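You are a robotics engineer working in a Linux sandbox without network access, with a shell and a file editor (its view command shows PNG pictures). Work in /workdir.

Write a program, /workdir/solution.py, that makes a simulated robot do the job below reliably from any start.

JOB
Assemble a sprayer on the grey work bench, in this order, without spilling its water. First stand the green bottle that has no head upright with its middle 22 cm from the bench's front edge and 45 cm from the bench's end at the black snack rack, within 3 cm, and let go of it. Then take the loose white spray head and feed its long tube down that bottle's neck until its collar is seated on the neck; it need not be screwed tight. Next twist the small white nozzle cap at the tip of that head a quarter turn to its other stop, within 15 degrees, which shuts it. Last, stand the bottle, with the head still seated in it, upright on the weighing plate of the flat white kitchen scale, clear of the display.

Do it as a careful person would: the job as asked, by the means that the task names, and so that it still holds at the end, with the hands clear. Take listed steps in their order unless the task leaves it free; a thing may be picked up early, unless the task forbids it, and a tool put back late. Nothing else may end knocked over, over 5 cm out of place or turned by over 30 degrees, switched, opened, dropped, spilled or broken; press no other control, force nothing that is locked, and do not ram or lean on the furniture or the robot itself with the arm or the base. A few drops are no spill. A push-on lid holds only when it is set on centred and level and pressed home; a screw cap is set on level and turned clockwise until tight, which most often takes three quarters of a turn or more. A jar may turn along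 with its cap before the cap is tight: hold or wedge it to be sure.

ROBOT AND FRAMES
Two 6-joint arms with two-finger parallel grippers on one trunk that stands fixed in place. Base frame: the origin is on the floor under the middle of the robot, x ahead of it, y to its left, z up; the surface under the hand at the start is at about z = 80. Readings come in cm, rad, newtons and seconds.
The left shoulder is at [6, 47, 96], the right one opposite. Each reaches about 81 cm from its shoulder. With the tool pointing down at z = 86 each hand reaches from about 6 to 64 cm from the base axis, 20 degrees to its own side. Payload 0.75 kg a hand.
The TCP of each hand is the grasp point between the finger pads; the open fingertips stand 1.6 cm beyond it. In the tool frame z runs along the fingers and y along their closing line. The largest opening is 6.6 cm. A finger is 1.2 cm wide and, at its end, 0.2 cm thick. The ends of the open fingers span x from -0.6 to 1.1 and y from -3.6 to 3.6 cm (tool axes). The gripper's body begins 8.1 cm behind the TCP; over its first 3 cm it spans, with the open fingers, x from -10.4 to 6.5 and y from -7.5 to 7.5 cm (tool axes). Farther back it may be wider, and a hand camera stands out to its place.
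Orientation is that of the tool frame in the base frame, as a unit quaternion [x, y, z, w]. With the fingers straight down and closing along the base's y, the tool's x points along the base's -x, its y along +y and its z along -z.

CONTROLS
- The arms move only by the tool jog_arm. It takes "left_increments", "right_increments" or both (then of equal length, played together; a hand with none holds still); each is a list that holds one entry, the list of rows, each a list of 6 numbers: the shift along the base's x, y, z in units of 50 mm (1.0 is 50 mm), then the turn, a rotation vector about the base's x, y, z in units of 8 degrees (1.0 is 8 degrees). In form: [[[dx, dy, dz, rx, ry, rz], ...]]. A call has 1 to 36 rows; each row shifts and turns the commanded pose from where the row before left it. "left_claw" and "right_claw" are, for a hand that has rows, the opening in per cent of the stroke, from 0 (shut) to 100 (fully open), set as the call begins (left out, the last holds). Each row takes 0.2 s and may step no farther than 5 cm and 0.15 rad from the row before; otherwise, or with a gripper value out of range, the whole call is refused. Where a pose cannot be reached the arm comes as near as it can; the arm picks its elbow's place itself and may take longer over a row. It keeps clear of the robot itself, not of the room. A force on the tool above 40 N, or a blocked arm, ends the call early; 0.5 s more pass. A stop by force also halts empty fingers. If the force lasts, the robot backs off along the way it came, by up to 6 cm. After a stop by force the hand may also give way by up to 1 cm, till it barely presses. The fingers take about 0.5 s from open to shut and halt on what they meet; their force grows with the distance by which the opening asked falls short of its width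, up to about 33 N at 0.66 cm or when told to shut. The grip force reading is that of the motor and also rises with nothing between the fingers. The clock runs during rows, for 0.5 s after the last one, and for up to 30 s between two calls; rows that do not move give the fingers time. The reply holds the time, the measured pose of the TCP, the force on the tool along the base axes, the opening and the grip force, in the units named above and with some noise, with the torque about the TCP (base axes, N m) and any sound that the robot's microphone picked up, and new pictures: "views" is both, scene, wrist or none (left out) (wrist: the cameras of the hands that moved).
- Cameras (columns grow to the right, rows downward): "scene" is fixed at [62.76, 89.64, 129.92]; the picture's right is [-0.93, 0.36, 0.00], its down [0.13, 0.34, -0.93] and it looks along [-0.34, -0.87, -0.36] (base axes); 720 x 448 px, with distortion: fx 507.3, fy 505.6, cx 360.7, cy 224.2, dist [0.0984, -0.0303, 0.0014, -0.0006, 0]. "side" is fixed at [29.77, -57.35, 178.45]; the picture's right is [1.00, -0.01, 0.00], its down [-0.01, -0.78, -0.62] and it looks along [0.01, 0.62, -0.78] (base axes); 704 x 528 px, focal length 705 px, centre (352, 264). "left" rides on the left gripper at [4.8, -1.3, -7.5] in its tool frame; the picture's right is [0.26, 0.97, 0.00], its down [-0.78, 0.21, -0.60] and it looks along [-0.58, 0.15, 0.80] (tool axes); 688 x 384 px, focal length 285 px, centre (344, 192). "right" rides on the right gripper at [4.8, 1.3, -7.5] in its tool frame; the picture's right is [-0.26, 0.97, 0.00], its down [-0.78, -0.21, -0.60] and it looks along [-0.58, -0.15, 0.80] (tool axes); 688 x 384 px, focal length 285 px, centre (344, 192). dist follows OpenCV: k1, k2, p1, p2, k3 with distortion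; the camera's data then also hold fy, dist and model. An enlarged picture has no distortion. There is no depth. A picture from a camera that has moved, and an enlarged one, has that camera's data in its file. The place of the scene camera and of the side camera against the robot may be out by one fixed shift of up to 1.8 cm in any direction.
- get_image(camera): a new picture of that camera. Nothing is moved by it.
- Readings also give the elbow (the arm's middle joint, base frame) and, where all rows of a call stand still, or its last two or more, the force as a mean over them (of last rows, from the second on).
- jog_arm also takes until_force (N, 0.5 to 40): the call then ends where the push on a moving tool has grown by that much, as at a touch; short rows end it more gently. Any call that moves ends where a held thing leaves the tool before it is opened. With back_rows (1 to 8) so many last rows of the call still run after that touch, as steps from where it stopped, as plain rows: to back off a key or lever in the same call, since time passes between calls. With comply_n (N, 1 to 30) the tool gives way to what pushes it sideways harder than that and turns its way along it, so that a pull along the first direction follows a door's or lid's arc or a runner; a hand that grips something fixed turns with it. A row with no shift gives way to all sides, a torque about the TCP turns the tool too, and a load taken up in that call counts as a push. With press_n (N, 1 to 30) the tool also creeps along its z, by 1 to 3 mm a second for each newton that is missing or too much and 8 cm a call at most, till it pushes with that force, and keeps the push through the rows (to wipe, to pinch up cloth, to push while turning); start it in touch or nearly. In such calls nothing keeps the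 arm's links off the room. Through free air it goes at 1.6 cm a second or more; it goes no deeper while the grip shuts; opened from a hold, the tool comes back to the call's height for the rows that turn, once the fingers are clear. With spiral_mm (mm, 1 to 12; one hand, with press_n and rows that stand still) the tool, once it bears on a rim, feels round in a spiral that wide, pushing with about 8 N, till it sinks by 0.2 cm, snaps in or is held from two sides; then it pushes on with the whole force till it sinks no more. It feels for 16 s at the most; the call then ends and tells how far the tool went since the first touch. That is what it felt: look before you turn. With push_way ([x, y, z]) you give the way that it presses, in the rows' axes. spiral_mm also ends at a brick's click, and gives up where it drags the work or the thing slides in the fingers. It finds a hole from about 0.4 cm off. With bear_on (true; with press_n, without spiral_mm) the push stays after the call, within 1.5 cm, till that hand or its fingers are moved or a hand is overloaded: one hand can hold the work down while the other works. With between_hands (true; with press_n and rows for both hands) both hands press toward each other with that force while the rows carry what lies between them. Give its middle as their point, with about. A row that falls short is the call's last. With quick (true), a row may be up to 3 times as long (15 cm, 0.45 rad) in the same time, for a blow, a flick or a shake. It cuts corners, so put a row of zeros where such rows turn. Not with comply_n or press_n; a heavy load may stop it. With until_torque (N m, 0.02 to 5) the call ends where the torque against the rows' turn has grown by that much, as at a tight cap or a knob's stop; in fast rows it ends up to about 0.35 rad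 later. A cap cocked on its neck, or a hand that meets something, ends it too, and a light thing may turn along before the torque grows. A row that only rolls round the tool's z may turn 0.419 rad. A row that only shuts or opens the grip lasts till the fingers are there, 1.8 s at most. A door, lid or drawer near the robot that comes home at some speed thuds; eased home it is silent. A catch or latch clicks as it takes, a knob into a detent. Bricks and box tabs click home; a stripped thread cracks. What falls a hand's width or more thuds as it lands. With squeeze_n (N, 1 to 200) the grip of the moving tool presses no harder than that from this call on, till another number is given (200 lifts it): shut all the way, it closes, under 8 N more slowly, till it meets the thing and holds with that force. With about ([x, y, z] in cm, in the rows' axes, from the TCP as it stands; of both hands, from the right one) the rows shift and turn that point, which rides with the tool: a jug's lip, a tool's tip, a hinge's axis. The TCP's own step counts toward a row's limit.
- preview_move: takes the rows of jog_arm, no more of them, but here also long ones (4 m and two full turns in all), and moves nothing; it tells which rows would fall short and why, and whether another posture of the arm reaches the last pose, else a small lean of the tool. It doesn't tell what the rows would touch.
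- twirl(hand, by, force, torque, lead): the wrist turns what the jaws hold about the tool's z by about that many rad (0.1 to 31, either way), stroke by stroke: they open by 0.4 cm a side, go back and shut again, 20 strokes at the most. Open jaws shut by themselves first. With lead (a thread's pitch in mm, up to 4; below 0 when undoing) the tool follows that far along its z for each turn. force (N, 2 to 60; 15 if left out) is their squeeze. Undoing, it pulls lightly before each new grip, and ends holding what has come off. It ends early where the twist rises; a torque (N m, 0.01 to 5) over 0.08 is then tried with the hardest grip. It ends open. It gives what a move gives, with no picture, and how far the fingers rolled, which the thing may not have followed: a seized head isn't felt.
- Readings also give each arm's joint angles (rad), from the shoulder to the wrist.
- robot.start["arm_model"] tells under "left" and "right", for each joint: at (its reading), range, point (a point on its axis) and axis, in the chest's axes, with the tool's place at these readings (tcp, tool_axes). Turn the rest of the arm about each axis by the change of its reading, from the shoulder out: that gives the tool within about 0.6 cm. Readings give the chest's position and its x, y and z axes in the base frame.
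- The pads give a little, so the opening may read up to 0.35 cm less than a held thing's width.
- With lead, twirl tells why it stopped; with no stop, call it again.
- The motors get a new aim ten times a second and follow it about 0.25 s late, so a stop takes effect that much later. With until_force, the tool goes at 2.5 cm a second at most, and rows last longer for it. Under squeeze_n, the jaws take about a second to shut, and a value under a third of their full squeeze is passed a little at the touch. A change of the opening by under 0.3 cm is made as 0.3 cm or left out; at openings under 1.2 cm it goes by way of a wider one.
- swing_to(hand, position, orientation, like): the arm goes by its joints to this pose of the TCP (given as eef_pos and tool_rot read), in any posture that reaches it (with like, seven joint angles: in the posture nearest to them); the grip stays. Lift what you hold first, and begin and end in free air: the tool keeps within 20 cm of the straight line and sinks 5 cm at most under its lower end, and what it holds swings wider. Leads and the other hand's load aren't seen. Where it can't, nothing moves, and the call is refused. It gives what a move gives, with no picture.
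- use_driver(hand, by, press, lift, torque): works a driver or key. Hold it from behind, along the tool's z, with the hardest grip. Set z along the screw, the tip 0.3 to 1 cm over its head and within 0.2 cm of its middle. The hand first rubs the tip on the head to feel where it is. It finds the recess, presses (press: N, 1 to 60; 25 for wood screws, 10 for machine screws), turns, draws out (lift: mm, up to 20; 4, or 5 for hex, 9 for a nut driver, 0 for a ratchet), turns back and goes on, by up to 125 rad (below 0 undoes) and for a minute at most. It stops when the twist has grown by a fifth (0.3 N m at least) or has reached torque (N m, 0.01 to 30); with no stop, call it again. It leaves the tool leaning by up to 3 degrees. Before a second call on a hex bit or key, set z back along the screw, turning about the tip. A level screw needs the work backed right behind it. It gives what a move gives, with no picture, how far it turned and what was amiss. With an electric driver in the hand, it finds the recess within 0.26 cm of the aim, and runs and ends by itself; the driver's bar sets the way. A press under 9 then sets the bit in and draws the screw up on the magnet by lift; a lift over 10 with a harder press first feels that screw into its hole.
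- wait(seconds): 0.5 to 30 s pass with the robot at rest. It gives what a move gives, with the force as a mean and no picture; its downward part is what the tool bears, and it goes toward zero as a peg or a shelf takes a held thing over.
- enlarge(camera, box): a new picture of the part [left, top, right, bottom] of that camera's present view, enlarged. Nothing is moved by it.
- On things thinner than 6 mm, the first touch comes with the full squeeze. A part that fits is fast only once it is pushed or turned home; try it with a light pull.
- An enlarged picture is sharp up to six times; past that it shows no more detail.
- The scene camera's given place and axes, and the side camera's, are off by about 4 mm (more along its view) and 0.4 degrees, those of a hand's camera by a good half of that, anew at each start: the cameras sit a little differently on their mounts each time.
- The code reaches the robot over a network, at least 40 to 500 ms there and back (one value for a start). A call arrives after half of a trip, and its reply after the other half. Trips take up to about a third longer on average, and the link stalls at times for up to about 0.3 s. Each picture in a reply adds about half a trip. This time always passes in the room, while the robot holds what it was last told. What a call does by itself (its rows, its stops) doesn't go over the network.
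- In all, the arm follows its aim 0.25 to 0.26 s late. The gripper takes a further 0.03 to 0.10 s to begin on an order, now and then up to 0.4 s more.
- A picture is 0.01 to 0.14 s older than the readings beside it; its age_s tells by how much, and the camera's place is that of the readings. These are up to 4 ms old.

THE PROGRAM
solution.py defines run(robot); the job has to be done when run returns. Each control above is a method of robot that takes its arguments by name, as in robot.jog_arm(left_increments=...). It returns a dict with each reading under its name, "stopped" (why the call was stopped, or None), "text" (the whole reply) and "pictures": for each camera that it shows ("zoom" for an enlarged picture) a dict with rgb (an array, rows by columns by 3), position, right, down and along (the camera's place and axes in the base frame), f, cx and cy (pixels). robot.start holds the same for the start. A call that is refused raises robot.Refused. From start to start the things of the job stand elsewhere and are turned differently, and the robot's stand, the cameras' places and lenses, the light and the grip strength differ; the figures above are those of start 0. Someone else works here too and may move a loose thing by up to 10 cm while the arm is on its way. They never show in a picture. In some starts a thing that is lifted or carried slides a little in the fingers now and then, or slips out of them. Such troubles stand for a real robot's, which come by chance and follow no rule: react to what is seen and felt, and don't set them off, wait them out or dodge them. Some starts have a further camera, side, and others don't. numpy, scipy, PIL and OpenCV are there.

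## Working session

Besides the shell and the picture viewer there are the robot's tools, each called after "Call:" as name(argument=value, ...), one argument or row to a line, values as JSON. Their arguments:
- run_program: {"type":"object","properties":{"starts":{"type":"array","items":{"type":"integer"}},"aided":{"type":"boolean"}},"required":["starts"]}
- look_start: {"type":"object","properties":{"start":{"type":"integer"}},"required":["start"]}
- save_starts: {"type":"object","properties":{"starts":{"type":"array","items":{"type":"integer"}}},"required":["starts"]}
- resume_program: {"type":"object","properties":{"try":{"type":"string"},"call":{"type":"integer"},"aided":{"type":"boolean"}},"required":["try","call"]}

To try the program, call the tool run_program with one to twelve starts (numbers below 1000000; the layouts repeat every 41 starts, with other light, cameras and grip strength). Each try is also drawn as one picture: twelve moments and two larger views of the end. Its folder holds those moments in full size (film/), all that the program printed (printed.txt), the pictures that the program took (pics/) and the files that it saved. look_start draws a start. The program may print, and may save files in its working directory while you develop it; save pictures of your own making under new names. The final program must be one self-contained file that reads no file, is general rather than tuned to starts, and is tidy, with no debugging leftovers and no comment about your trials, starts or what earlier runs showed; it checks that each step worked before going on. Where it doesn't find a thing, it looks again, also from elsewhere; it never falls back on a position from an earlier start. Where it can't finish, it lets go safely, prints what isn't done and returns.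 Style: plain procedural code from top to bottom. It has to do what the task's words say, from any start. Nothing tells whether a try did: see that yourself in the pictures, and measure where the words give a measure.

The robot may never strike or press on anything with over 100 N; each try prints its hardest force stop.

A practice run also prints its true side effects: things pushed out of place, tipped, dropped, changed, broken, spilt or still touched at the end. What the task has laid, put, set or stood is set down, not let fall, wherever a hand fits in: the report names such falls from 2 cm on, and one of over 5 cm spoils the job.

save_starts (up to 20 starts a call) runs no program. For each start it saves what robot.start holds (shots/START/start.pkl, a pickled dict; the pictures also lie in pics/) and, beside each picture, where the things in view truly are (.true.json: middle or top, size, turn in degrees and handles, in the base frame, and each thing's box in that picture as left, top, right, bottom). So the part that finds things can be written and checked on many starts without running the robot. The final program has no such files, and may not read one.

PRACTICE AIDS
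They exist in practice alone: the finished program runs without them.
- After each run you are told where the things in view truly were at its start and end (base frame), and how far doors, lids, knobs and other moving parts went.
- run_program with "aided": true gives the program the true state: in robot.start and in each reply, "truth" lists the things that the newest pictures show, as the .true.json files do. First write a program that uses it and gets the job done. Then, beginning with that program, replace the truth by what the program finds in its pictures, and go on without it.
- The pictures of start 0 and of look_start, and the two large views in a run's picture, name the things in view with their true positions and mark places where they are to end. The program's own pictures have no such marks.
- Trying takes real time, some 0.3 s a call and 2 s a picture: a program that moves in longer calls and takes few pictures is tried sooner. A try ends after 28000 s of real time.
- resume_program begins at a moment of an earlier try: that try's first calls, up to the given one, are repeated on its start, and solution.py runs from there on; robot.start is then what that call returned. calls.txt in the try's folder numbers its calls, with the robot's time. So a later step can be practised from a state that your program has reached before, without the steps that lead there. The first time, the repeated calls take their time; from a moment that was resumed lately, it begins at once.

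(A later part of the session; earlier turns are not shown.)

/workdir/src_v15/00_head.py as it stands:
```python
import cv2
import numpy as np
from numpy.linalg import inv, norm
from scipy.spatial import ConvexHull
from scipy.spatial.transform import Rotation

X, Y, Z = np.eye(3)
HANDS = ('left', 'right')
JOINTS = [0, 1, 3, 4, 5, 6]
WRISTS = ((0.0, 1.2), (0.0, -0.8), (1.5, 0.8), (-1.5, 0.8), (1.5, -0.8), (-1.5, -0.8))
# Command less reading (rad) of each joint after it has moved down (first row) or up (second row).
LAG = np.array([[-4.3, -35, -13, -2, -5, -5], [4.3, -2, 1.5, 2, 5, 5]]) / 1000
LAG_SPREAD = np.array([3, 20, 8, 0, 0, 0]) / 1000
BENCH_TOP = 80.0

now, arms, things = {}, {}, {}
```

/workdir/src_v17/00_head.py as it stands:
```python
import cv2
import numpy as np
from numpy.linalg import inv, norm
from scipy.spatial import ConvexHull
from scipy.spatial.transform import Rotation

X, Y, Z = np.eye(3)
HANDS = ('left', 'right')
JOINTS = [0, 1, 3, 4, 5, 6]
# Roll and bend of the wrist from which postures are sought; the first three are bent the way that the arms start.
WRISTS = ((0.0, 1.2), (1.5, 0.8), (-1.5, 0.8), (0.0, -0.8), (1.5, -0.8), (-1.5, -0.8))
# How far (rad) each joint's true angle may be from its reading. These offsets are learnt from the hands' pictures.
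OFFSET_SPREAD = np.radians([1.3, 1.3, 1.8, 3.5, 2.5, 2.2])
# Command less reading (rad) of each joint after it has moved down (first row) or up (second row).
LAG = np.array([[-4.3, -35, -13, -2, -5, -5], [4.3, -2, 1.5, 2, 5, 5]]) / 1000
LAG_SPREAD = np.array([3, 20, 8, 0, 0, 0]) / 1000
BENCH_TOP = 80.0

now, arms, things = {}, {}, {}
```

```bash
cd /workdir && ls && wc -l src/*.py && cat src/00_head.py src/10_motion.py
```

```text
dev
pics
runs
shots
solution.py
src
src_v15
src_v17
start0
   22 src/00_head.py
  281 src/10_motion.py
   70 src/20_shapes.py
  210 src/30_vision.py
   81 src/35_finding.py
   57 src/38_planning.py
  142 src/40_looking.py
   78 src/50_job.py
  235 src/60_head.py
  171 src/70_finish.py
   15 src/90_run.py
 1362 total
import cv2
import numpy as np
from numpy.linalg import inv, norm
from scipy.ndimage import gaussian_filter
from scipy.spatial import ConvexHull
from scipy.spatial.transform import Rotation

X, Y, Z = np.eye(3)
HANDS = ('left', 'right')
JOINTS = [0, 1, 3, 4, 5, 6]
# Roll and bend of the wrist from which postures are sought; the first three are bent the way that the arms start.
WRISTS = ((0.0, 1.2), (1.5, 0.8), (-1.5, 0.8), (0.0, -0.8), (1.5, -0.8), (-1.5, -0.8))
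# How far (rad) each joint's true angle may be from its reading. These offsets are learnt from the hands' pictures.
OFFSET_SPREAD = np.radians([1.3, 1.3, 1.8, 3.5, 2.5, 2.2])
# Command less reading (rad) of each joint after it has moved down (first row) or up (second row).
LAG = np.array([[-4.3, -35, -13, -2, -5, -5], [4.3, -2, 1.5, 2, 5, 5]]) / 1000
LAG_SPREAD = np.array([3, 30, 12, 0, 0, 0]) / 1000
BENCH_TOP = 80.0

now, arms, things = {}, {}, {}


# ---------------------------------------------------------------- geometry

def unit(v):
    v = np.asarray(v, float)
    return v / np.linalg.norm(v, axis=-1, keepdims=True)


def rot(vector):
    return cv2.Rodrigues(np.asarray(vector, float))[0]


def turn_of(pose):
    return Rotation.from_matrix(pose[:3, :3]).as_rotvec()


def frame(position, axes=np.eye(3)):
    pose = np.eye(4)
    pose[:3, :3], pose[:3, 3] = axes, position
    return pose


def spin(axis, degrees):
    return frame([0, 0, 0], rot(unit(axis) * np.radians(degrees)))


def carry(pose, points):
    return np.asarray(points, float) @ pose[:3, :3].T + pose[:3, 3]


def blend(a, b, part):
    return frame(a[:3, 3] + part * (b[:3, 3] - a[:3, 3]), rot(part * turn_of(b @ inv(a))) @ a[:3, :3])


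def gap(a, b):
    """Distance (cm) and angle (degrees) between two poses."""
    return norm(a[:3, 3] - b[:3, 3]), np.degrees(norm(turn_of(a @ inv(b))))


def bearing(v):
    return np.degrees(np.arctan2(v[1], v[0]))


def wrap(degrees):
    return (degrees + 180) % 360 - 180


def aim(point, heading, pitch, roll=0.0, back=0.0):
    """Tool pose that points at a point from `back` cm away; at roll 0 the camera is on top."""
    return frame(point) @ spin(Z, heading) @ spin(Y, pitch + 90) @ spin(Z, 180 + roll) @ frame(-back * Z)


# ---------------------------------------------------------------- arms

def set_up_arms(robot):
    now['robot'] = robot
    chest = frame(robot.start['chest position'], np.array(robot.start['chest axes']).T)
    for hand in HANDS:
        model = {key: np.array(value, float) for key, value in robot.start['arm_model'][hand].items()}
        arms[hand] = dict(
            at=model['at'][JOINTS], range=model['range'][JOINTS],
            point=carry(chest, model['point'][JOINTS]), axis=unit(model['axis'][JOINTS] @ chest[:3, :3].T),
            tool=chest @ frame(model['tcp'], Rotation.from_matrix(model['tool_axes'].T).as_matrix()), lag=LAG.copy())
        take_readings(hand, robot.start)
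        forget_offsets(hand)
        arms[hand]['command'] = arms[hand]['read']


def forget_offsets(hand):
    arms[hand].update(offset=np.zeros(6), doubt=np.diag(OFFSET_SPREAD ** 2))


def take_readings(hand, reply):
    pose = frame(reply[hand + '_eef_pos'], Rotation.from_quat(reply[hand + '_tool_rot']).as_matrix())
    arms[hand].update(read=inverse(hand, pose, np.array(reply[hand + '_joint angles'])[JOINTS])[0], width=reply[hand + '_gripper_width'])
    now['reading'] = reply  # dev


def call(name, **arguments):
    reply = getattr(now['robot'], name)(**arguments)
    for hand in HANDS:
        if hand + '_eef_pos' in reply:
            take_readings(hand, reply)
    return reply


def joints(hand):
    return arms[hand]['read'] + arms[hand]['offset']


def tool(hand):
    return forward(hand, joints(hand))[0]


def opening(hand):
    return arms[hand]['width']


def forward(hand, angles):
    """Tool pose, joint places and joint axes at these joint angles."""
    arm = arms[hand]
    pose, places, axes = np.eye(4), [], []
    for point, axis, angle in zip(arm['point'], arm['axis'], angles - arm['at']):
        places.append(carry(pose, point))
        axes.append(pose[:3, :3] @ axis)
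        turn = rot(axis * angle)
        pose = pose @ frame(point - turn @ point, turn)
    return pose @ arm['tool'], np.array(places), np.array(axes)


def levers(hand, point):
    """How far a point that rides with the tool moves (cm) and turns (rad) for a radian of each joint."""
    _, places, axes = forward(hand, joints(hand))
    return np.c_[np.cross(axes, point - places), axes].T


def inverse(hand, goal, angles):
    """Joint angles for a tool pose, found from a guess, and the miss that is left (cm)."""
    low, high = arms[hand]['range'].T
    for _ in range(25):
        pose, places, axes = forward(hand, angles)
        miss = np.r_[goal[:3, 3] - pose[:3, 3], 20 * turn_of(goal @ inv(pose))]
        if norm(miss) < 0.005:
            break
        slope = np.c_[np.cross(axes, pose[:3, 3] - places), 20 * axes].T
        step = np.linalg.solve(slope.T @ slope + (0.05 + 0.3 * norm(miss)) * np.eye(6), slope.T @ miss)
        angles = np.clip(angles + step / max(1, 1.5 * abs(step).max()), low, high)
    return angles, norm(miss)


def strain(hand, angles):
    """How awkward a posture is: near a joint limit, at full stretch or with a straight wrist."""
    low, high = arms[hand]['range'].T
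    places = forward(hand, angles)[1]
    near_limit = np.maximum(0, 0.3 - np.minimum(angles - low, high - angles)).sum() / 0.15
    stretched = max(0, norm(places[4] - places[1]) - 55.5) / 2
    straight = max(0, 0.45 - abs(angles[4])) / 0.15
    return near_limit ** 2 + stretched ** 2 + straight ** 2


def guesses_for(hand, pose, wrists=WRISTS):
    waist = np.radians(outward(hand, pose[:3, 3])) * np.sign(arms[hand]['axis'][0][2])
    return [np.array([waist, 0.2, 1.5, roll, bend, twist]) for roll, bend in wrists for twist in (-1.6, 1.6)]


def outward(hand, point):
    """The heading from a hand's shoulder to a point."""
    return bearing(point - arms[hand]['point'][0])


def posture(hand, poses, guesses=None):
    """The easiest posture in which to pass through these poses: (cost, joint angles at the first)."""
    best, tried = (np.inf, None), []
    for guess in guesses or guesses_for(hand, poses[0]):
        first, miss = inverse(hand, poses[0], guess)
        if first[4] * guess[4] < 0:
            first, miss = inverse(hand, poses[0], first * (1, 1, 1, 1, -1, 1) - np.pi * np.sign(first) * (0, 0, 0, 1, 0, 1))
        if miss > 0.1 or first[4] * guess[4] < 0 or any(abs(first - other).max() < 0.1 for other in tried):
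            continue
        tried.append(first)
        angles, cost = first, strain(hand, first)
        for a, b in zip(poses, poses[1:]):
            count = int(max(gap(a, b)[0] / 5, gap(a, b)[1] / 15)) + 1
            for i in range(count):
                angles, miss = inverse(hand, blend(a, b, (i + 1) / count), angles)
                cost = max(cost, strain(hand, angles)) if miss < 0.1 else np.inf
                if cost == np.inf:
                    break
        cost += 0.05 * abs(first - joints(hand)).sum()
        if cost < best[0]:
            best = cost, first
    return best


def send(hand, postures, rest=1, **options):
    """Command a list of joint angles, as rows; returns why the arm stopped, if it did."""
    arm = arms[hand]
    rows = []
    for angles in postures:
        old, arm['command'] = forward(hand, arm['command'])[0], angles - arm['offset']
        new = forward(hand, arm['command'])[0]
        shift, turn = new[:3, 3] - old[:3, 3], turn_of(new @ inv(old))
        count = int(max(norm(shift) / 4.5, norm(turn) / 0.14)) + 1
        rows += [list(np.r_[shift / 5, turn / np.radians(8)] / count)] * count
    rows += [[0.0] * 6] * rest
    for i in range(0, len(rows), 36):
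        reply = call('jog_arm', **{hand + '_increments': [rows[i:i + 36]]}, **options)
        stopped = reply['stopped'] or next((key for key in reply if 'out of reach' in key), None)
        if stopped:
            note('stopped', hand, stopped)  # dev
            arm['command'] = arm['read']
            return stopped
    return None


def glide(hand, goals, pace=2.0, turn_pace=6.0, free=True):
    """Go straight through the goals, each joint led by the lag that its friction causes."""
    arm = arms[hand]
    pose, angles, began = tool(hand), joints(hand), joints(hand)
    lead = arm['command'] - arm['read']
    lead[3:] = np.clip(lead[3:], -0.01, 0.01)
    way, driven, postures = np.zeros(6, int), np.zeros(6, bool), []
    for goal in goals:
        count = int(max(gap(pose, goal)[0] / pace, gap(pose, goal)[1] / turn_pace)) + 1
        for i in range(count):
            angles, miss = inverse(hand, blend(pose, goal, (i + 1) / count), angles)
            moving = abs(angles - began) > 0.0012
            way[moving], driven[moving] = (angles > began)[moving], True
            lead[moving] = arm['lag'][way, range(6)][moving]
            began = np.where(moving, angles, began)
            postures.append(angles + lead)
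        pose = goal
    stopped = send(hand, postures) or ('out of reach' if miss > 1 else None)
    if free and not stopped:
        for j in np.flatnonzero(driven[:3]):
            arm['lag'][way[j], j] = np.clip((arm['command'] - arm['read'])[j], *(LAG[way[j], j] + LAG_SPREAD[j] * np.array([-1, 1])))
    return stopped


def nudge(hand, steps):
    """Turn single joints by small steps (rad). The others are eased to the middle of their friction, so that they stay."""
    arm = arms[hand]
    lead, (low, high) = arm['command'] - arm['read'], arm['lag']
    lead = np.where(steps > 0, np.maximum(lead, high), np.where(steps < 0, np.minimum(lead, low), (low + high) / 2))
    return send(hand, [joints(hand) + lead + part * steps for part in np.linspace(0, 1, int(abs(steps).max() / 0.006) + 2)])


def rise(hand, height):
    """Go up or down a little by the shoulder alone, which keeps the tool's place over the bench."""
    return nudge(hand, np.eye(6)[1] * height / levers(hand, tool(hand)[:3, 3])[2, 1])


def creep(hand, offset, place, sideways, upward):
    """Bring a point of the tool to within so many cm of a place, in small steps that leave out the stiff shoulder if they can."""
    for _ in range(8):
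        point = carry(tool(hand), offset)
        miss, lever = place - point, levers(hand, point)[:3, :3]
        note('creep', miss)  # dev
        if norm(miss[:2]) < sideways and abs(miss[2]) < upward:
            break
        steps = np.insert(np.linalg.lstsq(lever[:2, ::2], miss[:2], rcond=None)[0], 1, 0)
        if abs(miss - lever @ steps)[2] > upward:
            steps = np.linalg.lstsq(lever, miss, rcond=None)[0]
        steps[abs(steps) * norm(lever, axis=0) < sideways / 2] = 0
        stopped = nudge(hand, np.r_[np.clip(steps, -0.06, 0.06), 0, 0, 0])
        if stopped:
            return stopped
    return None


def move(hand, goal, sideways=0.3, upward=0.4, pace=2.0):
    """Go straight to a pose and correct until the tool is close enough to it."""
    return glide(hand, [goal], pace) or creep(hand, np.zeros(3), goal[:3, 3], sideways, upward)


def swing(hand, goal, angles=None):
    """Go to a pose by the joints, through free air; returns whether the arm got there."""
    if angles is None:
        angles = posture(hand, [goal])[1]
    if angles is None:
        return False
    arm, start = arms[hand], joints(hand)
    if abs(angles - start).max() < 0.1:
        return not glide(hand, [goal])
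    command = angles - arm['offset']
    pose = forward(hand, command)[0]
    try:
        reply = call('swing_to', hand=hand, position=list(pose[:3, 3]),
                     orientation=list(Rotation.from_matrix(pose[:3, :3]).as_quat()), like=list(np.insert(command, 2, 0.0)))
        arm['command'] = arm['read'] if reply['stopped'] else inverse(hand, pose, arm['read'])[0]
    except now['robot'].Refused:
        note('swing refused', hand, start, angles, sys.exc_info()[1])  # dev
        if start[4] * angles[4] > 0:
            level = min(goal[2, 3], tool(hand)[2, 3])
            glide(hand, [raised(forward(hand, start + part * (angles - start))[0], level) for part in np.linspace(0.1, 1, 10)], 3, 7.5)
    return gap(tool(hand), goal)[0] < 4


def grip(hand, width, squeeze=200):
    """Set the opening (cm); at 0 the fingers close on what is between them with that squeeze."""
    send(hand, [], rest=6 if width == 0 else 3, squeeze_n=squeeze, **{hand + '_claw': min(100.0, width / 6.6 * 100)})
    return opening(hand)
```

```bash
cd /workdir && cat src/60_head.py src/70_finish.py src/90_run.py
```

```text
# ---------------------------------------------------------------- step 2: the head into the bottle

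# Grasps in the head's frame: (tool pose, width between the fingers, opening to come in with).
GRASPS = ([(aim([1.4, 0, 4.7], 180, pitch), 2.4, 6.6) for pitch in (5, 20, 35)]
          + [(aim([0, 0, 0.6], side, pitch, roll, 0.45), 3.3, 5.4) for side in (-90, 90) for pitch in (0, 12) for roll in (0, 180)])
HOVER = 14.6
LYING_KNOWN = (2, 2, 0.3, 2, 2, 8)


def over_neck(heading, height):
    """The head's pose at this height over its seat, with its curved tube in the middle of the bottle's mouth."""
    bend = np.interp(height - 0.7, -TUBE_LINE[:, 2], TUBE_LINE[:, 0])
    return frame(things['bottle']['pose'][:3, 3] + (SEAT + height) * Z) @ spin(Z, heading) @ frame(-bend * X)


def off_seat():
    """How far (cm) the collar is from its seat: sideways and upward."""
    offset = things['head']['pose'][:3, 3] - things['bottle']['pose'][:3, 3] - SEAT * Z
    return norm(offset[:2]), offset[2]


def on_neck():
    return norm(off_seat()) < 2.5


def hidden(station_pose, heading, grasp):
    """The share of the head that the left hand's body hides from the right hand's camera while the tube goes in."""
    camera = (station_pose @ arms['right']['mount'])[:3, 3]
    points = carry(inv(grasp), np.vstack([part['points'] for part in (COLLAR, STEM, *HOOD)]))
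    origins = [carry(inv(over_neck(heading, height) @ grasp), camera) for height in (1, HOVER)]
    return np.mean([np.min([entry(part, origin, points, 1.0) for part in GRIPPER], axis=0) < 1 for origin in origins])


def plan_watch(heading, grasp):
    """Two places, well apart, from which the right hand sees the head go into the bottle: (cost, poses, joint angles)."""
    target = things['bottle']['pose'][:3, 3] + 18 * Z
    middle = outward('right', target)
    obstacles = [things['room'], things['bottle']]
    obstacles += [hand_body('left', backed(over_neck(heading, height) @ grasp, back)) for height, back in ((HOVER, 0), (7, 0), (0, 0), (0, 8))]
    guesses = [np.array([np.radians(middle), 0.2, 1.5, 0, 1.2, 0])]
    places = {turn: easiest('right', [[station('right', target, middle + turn, pitch, distance)] for pitch in (26, 15) for distance in (31, 36)],
                            obstacles, guesses) for turn in range(-48, 57, 8)}
    costs = {turn: cost + 30 * hidden(path[0], heading, grasp) for turn, (cost, path, _) in places.items()}
    pairs = sorted((costs[a] + costs[b] + ((64 - b + a) / 16) ** 2, a, b) for a in places for b in places if b - a >= 32)
    for cost, a, b in pairs[:6]:
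        path = places[a][1] + places[b][1]
        if cost < np.inf and effort('right', path, obstacles, guesses)[0] < np.inf:
            return cost, path, places[a][2]
    return np.inf, None, None


def plan_insertion():
    """The best grasp on the head, heading for its nozzle and places to watch from; None if there is no way."""
    room, bottle, head = things['room'], things['bottle'], things['head']
    facing = outward('left', bottle['pose'][:3, 3]) + 180
    headings = [bearing(head['pose'][:3, 0])] if on_neck() else facing + np.arange(-70, 51, 10)
    twists = {heading: min(plan_twist(over_neck(heading, 0))[0], 50) for heading in headings}
    plans = []
    for grasp, width, gape in GRASPS:
        pose = head['pose'] @ grasp
        path = approach('left', pose) + [lifted(pose, 3), aloft('left', pose)]
        cost, angles = effort('left', path, [room, bottle], guesses_for('left', path[0], WRISTS[:3]))
        for heading in headings if cost < np.inf else ():
            descent = [over_neck(heading, HOVER + 4) @ grasp] + approach('left', over_neck(heading, 0) @ grasp, 8)[::-1]
            later, later_angles = effort('left', descent, [room], guesses_for('left', descent[0], WRISTS[:3]))
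            plans.append(dict(cost=cost + later + twists[heading] + abs(wrap(heading - facing + 30)) / 100, grasp=grasp, width=width,
                              gape=gape, heading=heading, path=path, angles=angles, high=descent[0], high_angles=later_angles))
    best = dict(cost=np.inf)
    for plan in sorted(plans, key=lambda plan: plan['cost']):
        if plan['cost'] + 1 < best['cost']:
            cost, stations, angles = plan_watch(plan['heading'], plan['grasp'])
            best = min(best, dict(plan, cost=plan['cost'] + cost, stations=stations, watch_angles=angles), key=lambda plan: plan['cost'])
    return best if best['cost'] < np.inf else None


def lay_on_side():
    """Take a head that can't be fed in as it lies by its collar and lay it on its side; returns whether that was done."""
    head = things['head']
    collar = carry(head['pose'], 0.7 * Z)
    obstacles = [things['room'], things['bottle']]
    facing = outward('left', collar)
    place = np.r_[collar[:2] + 0.5 * (now['spot'][:2] + (-8, 26) - collar[:2]), 0]
    paths = []
    for side in (-1, 1):
        for pitch, roll in ((20, 0), (30, 0), (25, 180), (40, 180)):
            pose = aim(collar, bearing(-side * head['pose'][:3, 1]), pitch, roll, 0.45)
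            for turn in range(-60, 61, 30):
                end = frame(place) @ resting((0, side, -0.07), 0)
                end = frame(end[:3, 3], spin(Z, facing + turn - bearing(-end[:3, 2]))[:3, :3] @ end[:3, :3])
                down = end @ inv(head['pose']) @ pose
                paths.append(approach('left', pose) + [lifted(pose, 8), lifted(down, 12), down, backed(down, 8)])
    cost, path, angles = easiest('left', paths, obstacles)
    note('plan lay', cost, angles, path[2][:3, 2], path[5][:3, 2], path[5][:3, 3])  # dev
    if angles is None:
        return False
    if close_in('left', head, inv(head['pose']) @ path[2], LYING_KNOWN, path, angles, [things['bottle']], 5.4):
        grip('left', 0, 30)
    laid = holds('left', 3.3) and not glide('left', path[3:5]) and not move('left', lifted(path[5], 1.5))
    check('lay head')  # dev
    if holds('left', 3.3):
        glide('left', [lifted(path[5], -0.8)], pace=0.4, free=False)
    check('laid head')  # dev
    withdraw('left')
    return laid


def watch(plan, in_hand):
    """Fit the bottle and the held head from two sides; returns whether they were seen. If not, the head is where the hand puts it."""
    bottle, head, grasp = things['bottle'], things['head'], plan['grasp']
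    expect(head, tool('left') @ inv(in_hand), (1.5, 1.5, 1.5, 6, 6, 6))
    near = off_seat()[1] < 4
    expect(bottle, bottle['pose'], (0.7 if near else 3,) * 2 + UPRIGHT[2:])
    slips = [grasp @ spin(Y, a) @ spin(X, b) @ spin(Z, c) @ inv(grasp) for a in range(-20, 21, 5) for b in (-5, 0, 5) for c in (-5, 0, 5)]
    views, pairs = [], []
    for pose in sorted(plan['stations'], key=lambda pose: gap(pose, tool('right'))[0]):
        glide('right', [pose], pace=4, turn_pace=7.5)
        views.append(look('right', bottle['pose'][:3, 3] + SEAT * Z, 9) if near else look('right'))
        left_hand = hand_body('left', head['prior'] @ grasp)
        pairs.append((bottle, sight(views[-1], bottle, 2 if near else 11, [left_hand] if near else [])))
        record('watch bottle', [pairs[-1][1]])  # dev
        pairs.append((head, sight(views[-1], head, 2 if near else 4, [bottle, left_hand], slips)))
        record('watch head', [pairs[-1][1]])  # dev
    if len(reconcile(pairs, least=FAIR)) == 4:
        sightings = fit(views, [bottle, head], (0.4, 0.3, 0.2, 0.2), [hand_body('left', head['pose'] @ grasp)])
        record('watch', sightings)  # dev
        check('watch')  # dev
        merits = np.reshape([merit(s) for s in sightings], (2, 2))
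        if merits.min() > FAIR and merits.mean(0).min() > GOOD:
            adjust(sightings, learn=True)
            return True
    note('watch failed')  # dev
    bottle['pose'], head['pose'] = bottle['prior'], head['prior']
    return False


def hand_in_head():
    return inv(things['head']['pose']) @ tool('left')


def feed_tube(plan):
    """Line the tube's tip up with the neck by sight and lower it in; returns the hand's pose in the head's frame, or None."""
    heading, in_hand, misses = plan['heading'], plan['grasp'], 0
    for _ in range(8):
        if not holds('left', plan['width']) or misses > 1:
            break
        seen = watch(plan, in_hand)
        in_hand, height = hand_in_head(), off_seat()[1]
        pose, goal = things['head']['pose'], over_neck(heading, height)
        miss = norm((carry(pose, TUBE_LINE[-1]) - carry(goal, TUBE_LINE[-1]))[:2])
        note('feed', height, 'miss %.2f' % miss, 'gap', np.array(gap(pose, goal)))  # dev
        if seen and height < 11.5 and miss < 1.2:
            move('left', over_neck(heading, 2) @ in_hand, pace=1.2)
            return in_hand
        if height < 13:
            glide('left', [lifted(tool('left'), HOVER - height)], pace=1.2)
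        misses += not seen
        lined_up = seen and height > 13 and miss < 0.45 and gap(pose, goal)[1] < 4
        move('left', over_neck(heading, 9.5 if lined_up else HOVER + 2 * (not seen)) @ in_hand, 0.15, 0.5, 1.2)
    return None


def is_seated():
    return off_seat()[0] < 0.6 and off_seat()[1] < 0.42


def set_collar(plan, in_hand):
    """Put the collar down over the neck, again and again until it sinks to its seat; returns whether it did."""
    heading, head, bottle, shift = plan['heading'], things['head'], things['bottle'], np.zeros(3)
    for peck in range(15):
        if not holds('left', plan['width']):
            return False
        seen = watch(plan, in_hand)
        (sideways, height), tilt = off_seat(), gap(head['pose'], over_neck(heading, 0))[1]
        note('collar', np.array(off_seat()), 'tilt', tilt)  # dev
        if seen and is_seated():
            return True
        in_hand, level = hand_in_head(), tool('left')[2, 3] - height
        if peck and seen and height < 1.2:
            # It has landed on the rim: aim a little farther the other way.
            shift = np.clip(0.7 * shift + 0.5 * (bottle['pose'] - head['pose'])[:3, 3] * (1, 1, 0), -0.25, 0.25)
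        if height < 1.2:
            rise('left', 1.8 - height)
        if tilt > (5 if height < 1.2 else 2.5) or sideways > 0.6:
            move('left', over_neck(heading, 1.9) @ in_hand, pace=1)
        creep('left', inv(in_hand)[:3, 3], bottle['pose'][:3, 3] + (SEAT + 1.7) * Z + shift, 0.05, 0.45)
        rise('left', level - 0.9 - tool('left')[2, 3])
        call('wait', seconds=1)
        note('peck', shift, 'height by reading', tool('left')[2, 3] - level)  # dev
        check('peck')  # dev
        if tool('left')[2, 3] > level + 0.5:
            rise('left', 1.1)
    return False


def put_back(pose):
    """Lay what the left hand holds down again where it took it up."""
    glide('left', [raised(tool('left'))])
    swing('left', aloft('left', pose))
    move('left', lifted(pose, 1.5))
    glide('left', [lifted(pose, -0.5)], pace=0.4, free=False)


def seat_head(attempt):
    if (attempt or 'head' not in things) and not {'head', 'bottle'} <= survey(attempt):
        return False
    if not on_neck() and norm(things['bottle']['pose'][:3, 3] - now['spot']) > 4 and not stand_bottle(attempt):
        return False
    plan = plan_insertion()
    if plan is None and not on_neck() and lay_on_side() and {'head', 'bottle'} <= survey(attempt):
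        plan = plan_insertion()
    if plan is None:
        return False
    note('plan head', plan['cost'], plan['heading'], plan['angles'], plan['high_angles'], plan['grasp'][:3, 2], [round(bearing(p[:3, 2])) for p in plan['stations']])  # dev
    grasp, inside = plan['grasp'], on_neck()
    if close_in('left', things['head'], grasp, LYING_KNOWN, plan['path'], plan['angles'], [things['bottle']], plan['gape']):
        grip('left', 0, 30)
    check('grip head')  # dev
    taken, in_hand = tool('left'), None
    if holds('left', plan['width']) and inside:
        in_hand = grasp if swing('right', plan['stations'][0], plan['watch_angles']) else None
    elif holds('left', plan['width']):
        glide('left', [lifted(taken, 3), aloft('left', taken)])
        if (holds('left', plan['width']) and swing('left', plan['high'], plan['high_angles'])
                and not move('left', over_neck(plan['heading'], HOVER + 1) @ grasp, 0.6, 0.8)
                and swing('right', plan['stations'][0], plan['watch_angles'])):
            in_hand = feed_tube(plan)
        if in_hand is None and opening('left') > 0.5:
            put_back(taken)
    seated = in_hand is not None and set_collar(plan, in_hand)
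    withdraw('left')
    withdraw('right', 0)
    check('seated')  # dev
    return seated


# ---------------------------------------------------------------- step 3: shutting the nozzle

TWIST = 102


def assembled():
    """The sprayer as one thing, where its bottle and head were last seen."""
    return body(SPRAYER, over_neck(bearing(things['head']['pose'][:3, 0]), 0), STANDING)


def plan_twist(pose):
    """The left hand's path onto the nozzle of a sprayer at this pose and through the twist: (cost, path, joint angles)."""
    paths = []
    for roll in (-35, -10):
        start = pose @ aim([7.15, 0, 5.3], 180, 0, roll) @ frame(-0.1 * X)
        paths.append(approach('left', start) + approach('left', start @ spin(Z, TWIST))[::-1])
    return easiest('left', paths, [things['room']])


def collar_grasps(sprayer):
    """Poses in which the right hand may take the collar, under the hood and clear of the trigger."""
    collar = carry(sprayer['pose'], 0.55 * Z)
    headings = outward('right', collar) + np.arange(-50, 51, 10)
    poses = [aim(collar, heading, pitch, 180) for heading in headings for pitch in (14, 24)
             if abs(wrap(heading - bearing(sprayer['pose'][:3, 0]))) < 95]
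    return [pose for pose in poses if clearance(pose, [sprayer]) > 0.7]


def take_collar(sprayer, path, angles):
    if close_in('right', sprayer, inv(sprayer['pose']) @ path[2], STANDING, path, angles, width=5.3):
        grip('right', 0, 30)
    check('collar')  # dev
    return holds('right', 3.3)


def leave_collar():
    """Open the right hand and draw it out level, so that the fingers don't catch under the hood."""
    grip('right', 5.6)
    glide('right', [frame(-7 * unit(tool('right')[:3, 2] * (1, 1, 0))) @ tool('right')], pace=1)
    withdraw('right', 1)


def is_shut(sprayer):
    """Whether the left hand's camera sees the rib on the nozzle cap at the side, where it is when the nozzle is shut."""
    view = look('left', carry(sprayer['pose'], [6, 0, 5.3]), 2)
    caps = [body([NOZZLE], sprayer['pose'] @ frame([0, y, z]), (0.5,) * 6) for y in (-0.5, 0, 0.5) for z in (-0.5, 0, 0.5)]
    sighting = max((fit([dict(view, eye=dict(view['eye']))], [cap], (0.3, 0.3, 0.2, 0.1, 0.1))[0] for cap in caps), key=merit)
    view, axis = sighting['view'], sighting['thing']['pose'] @ frame(5.3 * Z)
    angles = bearing(carry(inv(axis), camera_of(view)[:3, 3])[1:]) + np.arange(-58, 59)
    mantle = [[[x, 0.77 * np.cos(a), 0.77 * np.sin(a)] for a in np.radians(angles)] for x in np.arange(5.4, 6.75, 0.04)]
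    unrolled = cv2.remap(view['shades'][..., 0], project(view, carry(axis, mantle))[0].astype(np.float32), None, cv2.INTER_LINEAR)
    # The rib shows as fine lines along the cap that end in a small spot.
    across, smooth = unrolled[:18].mean(0), gaussian_filter(unrolled, (1, 2.5))
    lines = gaussian_filter(abs(across - gaussian_filter(across, 2.5)), 4)
    before, middle, after = smooth[13:-10], smooth[18:-5], smooth[23:]
    ribs = lines * abs(middle - np.clip(middle, np.minimum(before, after), np.maximum(before, after))).max(0)
    note('rib', angles[ribs.argmax()], 100 * ribs.max() ** .5, ribs.max() / (1e-9 + ribs[abs(angles - angles[ribs.argmax()]) > 16].max()), merit(sighting))  # dev
    return ribs.max() > 0.001 and abs(angles[ribs.argmax()]) < 11


def shut_nozzle(attempt):
    if attempt and not ({'head', 'bottle'} <= survey(attempt) and on_neck()):
        return False
    sprayer = assembled()
    _, path, angles = plan_twist(sprayer['pose'])
    obstacles = [things['room'], sprayer] + [hand_body('left', pose) for pose in path]
    cost, hold_path, hold_angles = easiest('right', [approach('right', pose) for pose in collar_grasps(sprayer)], obstacles)
    note('plan twist', _, angles, 'hold', cost, hold_angles, hold_path[2][:3, 2], hold_path[2][:3, 0])  # dev
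    if angles is None or hold_angles is None or not swing('left', path[0], angles):
        return False
    grasp, shut = inv(sprayer['pose']) @ path[2], False
    if take_collar(sprayer, hold_path, hold_angles) and close_in('left', sprayer, grasp, STANDING, path, angles, [hand_body('right')], 3.4):
        grip('left', 0, 12)
        check('nozzle gripped')  # dev
        if holds('left', 1.45):
            glide('left', [tool('left') @ spin(Z, TWIST)], free=False)
        grip('left', 3.0)
        glide('left', [backed(tool('left'), 3)], pace=1)
        shut = is_shut(sprayer)
        check('nozzle left')  # dev
    withdraw('left', 6)
    leave_collar()
    return shut


# ---------------------------------------------------------------- step 4: onto the scale

# How high (cm) the bottle's foot is carried over the weighing plate.
CARRY = 1.9


def seen_in_grip(sprayer, in_hand):
    """The sprayer's pose in the right hand, by that hand's camera, and whether it hangs firmly there with the bottle on its head."""
    view = look('right')
    expect(sprayer, tool('right') @ in_hand, (1, 1, 1, 5, 5, 3))
    sighting = sight(view, sprayer, 2, variants=LEANS)
    record('in grip', [sighting])  # dev
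    if merit(sighting) < FAIR:
        return in_hand, False
    pose = sighting['thing']['pose']
    bottles = [merit(match(view, body(BOTTLE, pose @ frame(-(SEAT + sunk) * Z), STANDING), 0.3, [body(HEAD, pose, STANDING)])) for sunk in (0, 2, 3, 4)]
    note('grip', np.array(bottles), carry(inv(view['eye']['pose']) @ pose, 0.55 * Z), err(inv(view['eye']['pose']) @ pose, in_hand))  # dev
    in_hand = inv(view['eye']['pose']) @ pose
    return in_hand, holds('right', 3.3) and np.argmax(bottles) == 0 and norm(carry(in_hand, 0.55 * Z)) < 1.2


def off_plate(sprayer, pose, spread, others=()):
    """The way (cm) from the sprayer, expected at this pose, to the middle of the weighing plate; None if either isn't seen."""
    scale = things['scale']
    expect(sprayer, pose, spread)
    expect(scale, scale['pose'], STANDING)
    for turn in (0, 15, -15):
        view = observe('left', scale['prior'][:3, 3] + 7 * Z, turn)
        pairs = [(sprayer, sight(view, sprayer, 5, others))]
        pairs.append((scale, sight(view, scale, 12, [sprayer, *others], [spin(Z, angle) for angle in range(-30, 31, 10)])))
        sightings = reconcile(pairs)
        record('plate', sightings)  # dev
        if len(sightings) == 2:
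            return (scale['pose'][:3, 3] - sprayer['pose'][:3, 3]) * (1, 1, 0)
    return None


def carry_over(sprayer, goal):
    """Lift the sprayer and, if the grip is firm, bring it over the middle of the plate; returns its pose in the hand."""
    in_hand, place = inv(tool('right')) @ sprayer['pose'], lifted(sprayer['pose'], goal[2, 3] - sprayer['pose'][2, 3])
    for leg in range(4):
        move('right', lifted(goal if leg else place, CARRY) @ inv(in_hand), 0.6, 0.35, 1.2)
        check('lifted')  # dev
        in_hand, firm = seen_in_grip(sprayer, in_hand)
        if not firm:
            break
        if leg:
            way = off_plate(sprayer, tool('right') @ in_hand, (3, 3, 0.5, 3, 3, 8), [hand_body('right')])
            note('way', way)  # dev
            if way is None or norm(way) < 1.5:
                break
            goal = frame(way) @ goal
    return in_hand


def stand_on_scale(attempt):
    if not (survey_scale(attempt) and on_neck()):
        return False
    sprayer = assembled()
    foot, plate_top = things['bottle']['pose'][:3, 3], things['scale']['pose'][:3, 3] + PLATE * Z
    paths, penalties = [], []
    for start in collar_grasps(sprayer):
        for turn in (-50, -25, 0):
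            end = frame(plate_top) @ spin(Z, turn) @ frame(-foot) @ start
            paths.append(approach('right', start) + [lifted(start, PLATE + CARRY)] + approach('right', end, 8)[::-1])
            penalties.append(1 - start[:3, 2] @ sprayer['pose'][:3, 0] - turn / 200)
    cost, path, angles = easiest('right', paths, [things['room']], penalties=penalties)
    note('plan carry', cost, angles, path[2][:3, 2], path[2][:3, 0], path[4][:3, 2])  # dev
    if angles is None:
        return False
    goal = path[4] @ inv(path[2]) @ sprayer['pose']
    if not take_collar(sprayer, path, angles):
        leave_collar()
        return False
    in_hand = carry_over(sprayer, goal)
    place = frame(ground((tool('right') @ in_hand)[:3, 3]) + SEAT * Z) @ spin(Z, bearing((tool('right') @ in_hand)[:3, 0]))
    if opening('right') > 0.5:
        glide('right', [lifted(place, -0.9) @ inv(in_hand)], pace=0.4, free=False)
    check('down')  # dev
    leave_collar()
    way = off_plate(sprayer, place, STANDING)
    note('way', way)  # dev
    check('final')  # dev
    return way is not None and norm(way) < 2.8


# ---------------------------------------------------------------- the job

STEPS = [(stand_bottle, 'stand the bottle at its place'), (seat_head, 'seat the head in the bottle'),
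         (shut_nozzle, 'shut the nozzle'), (stand_on_scale, 'stand the sprayer on the scale')]


def run(robot):
    set_up_arms(robot)
    set_up_cameras(robot)
    for i, (step, _) in enumerate(STEPS):
        if not any(step(attempt) for attempt in range(4)):
            print('Not done:', '; '.join(text for _, text in STEPS[i:]))
            return
```

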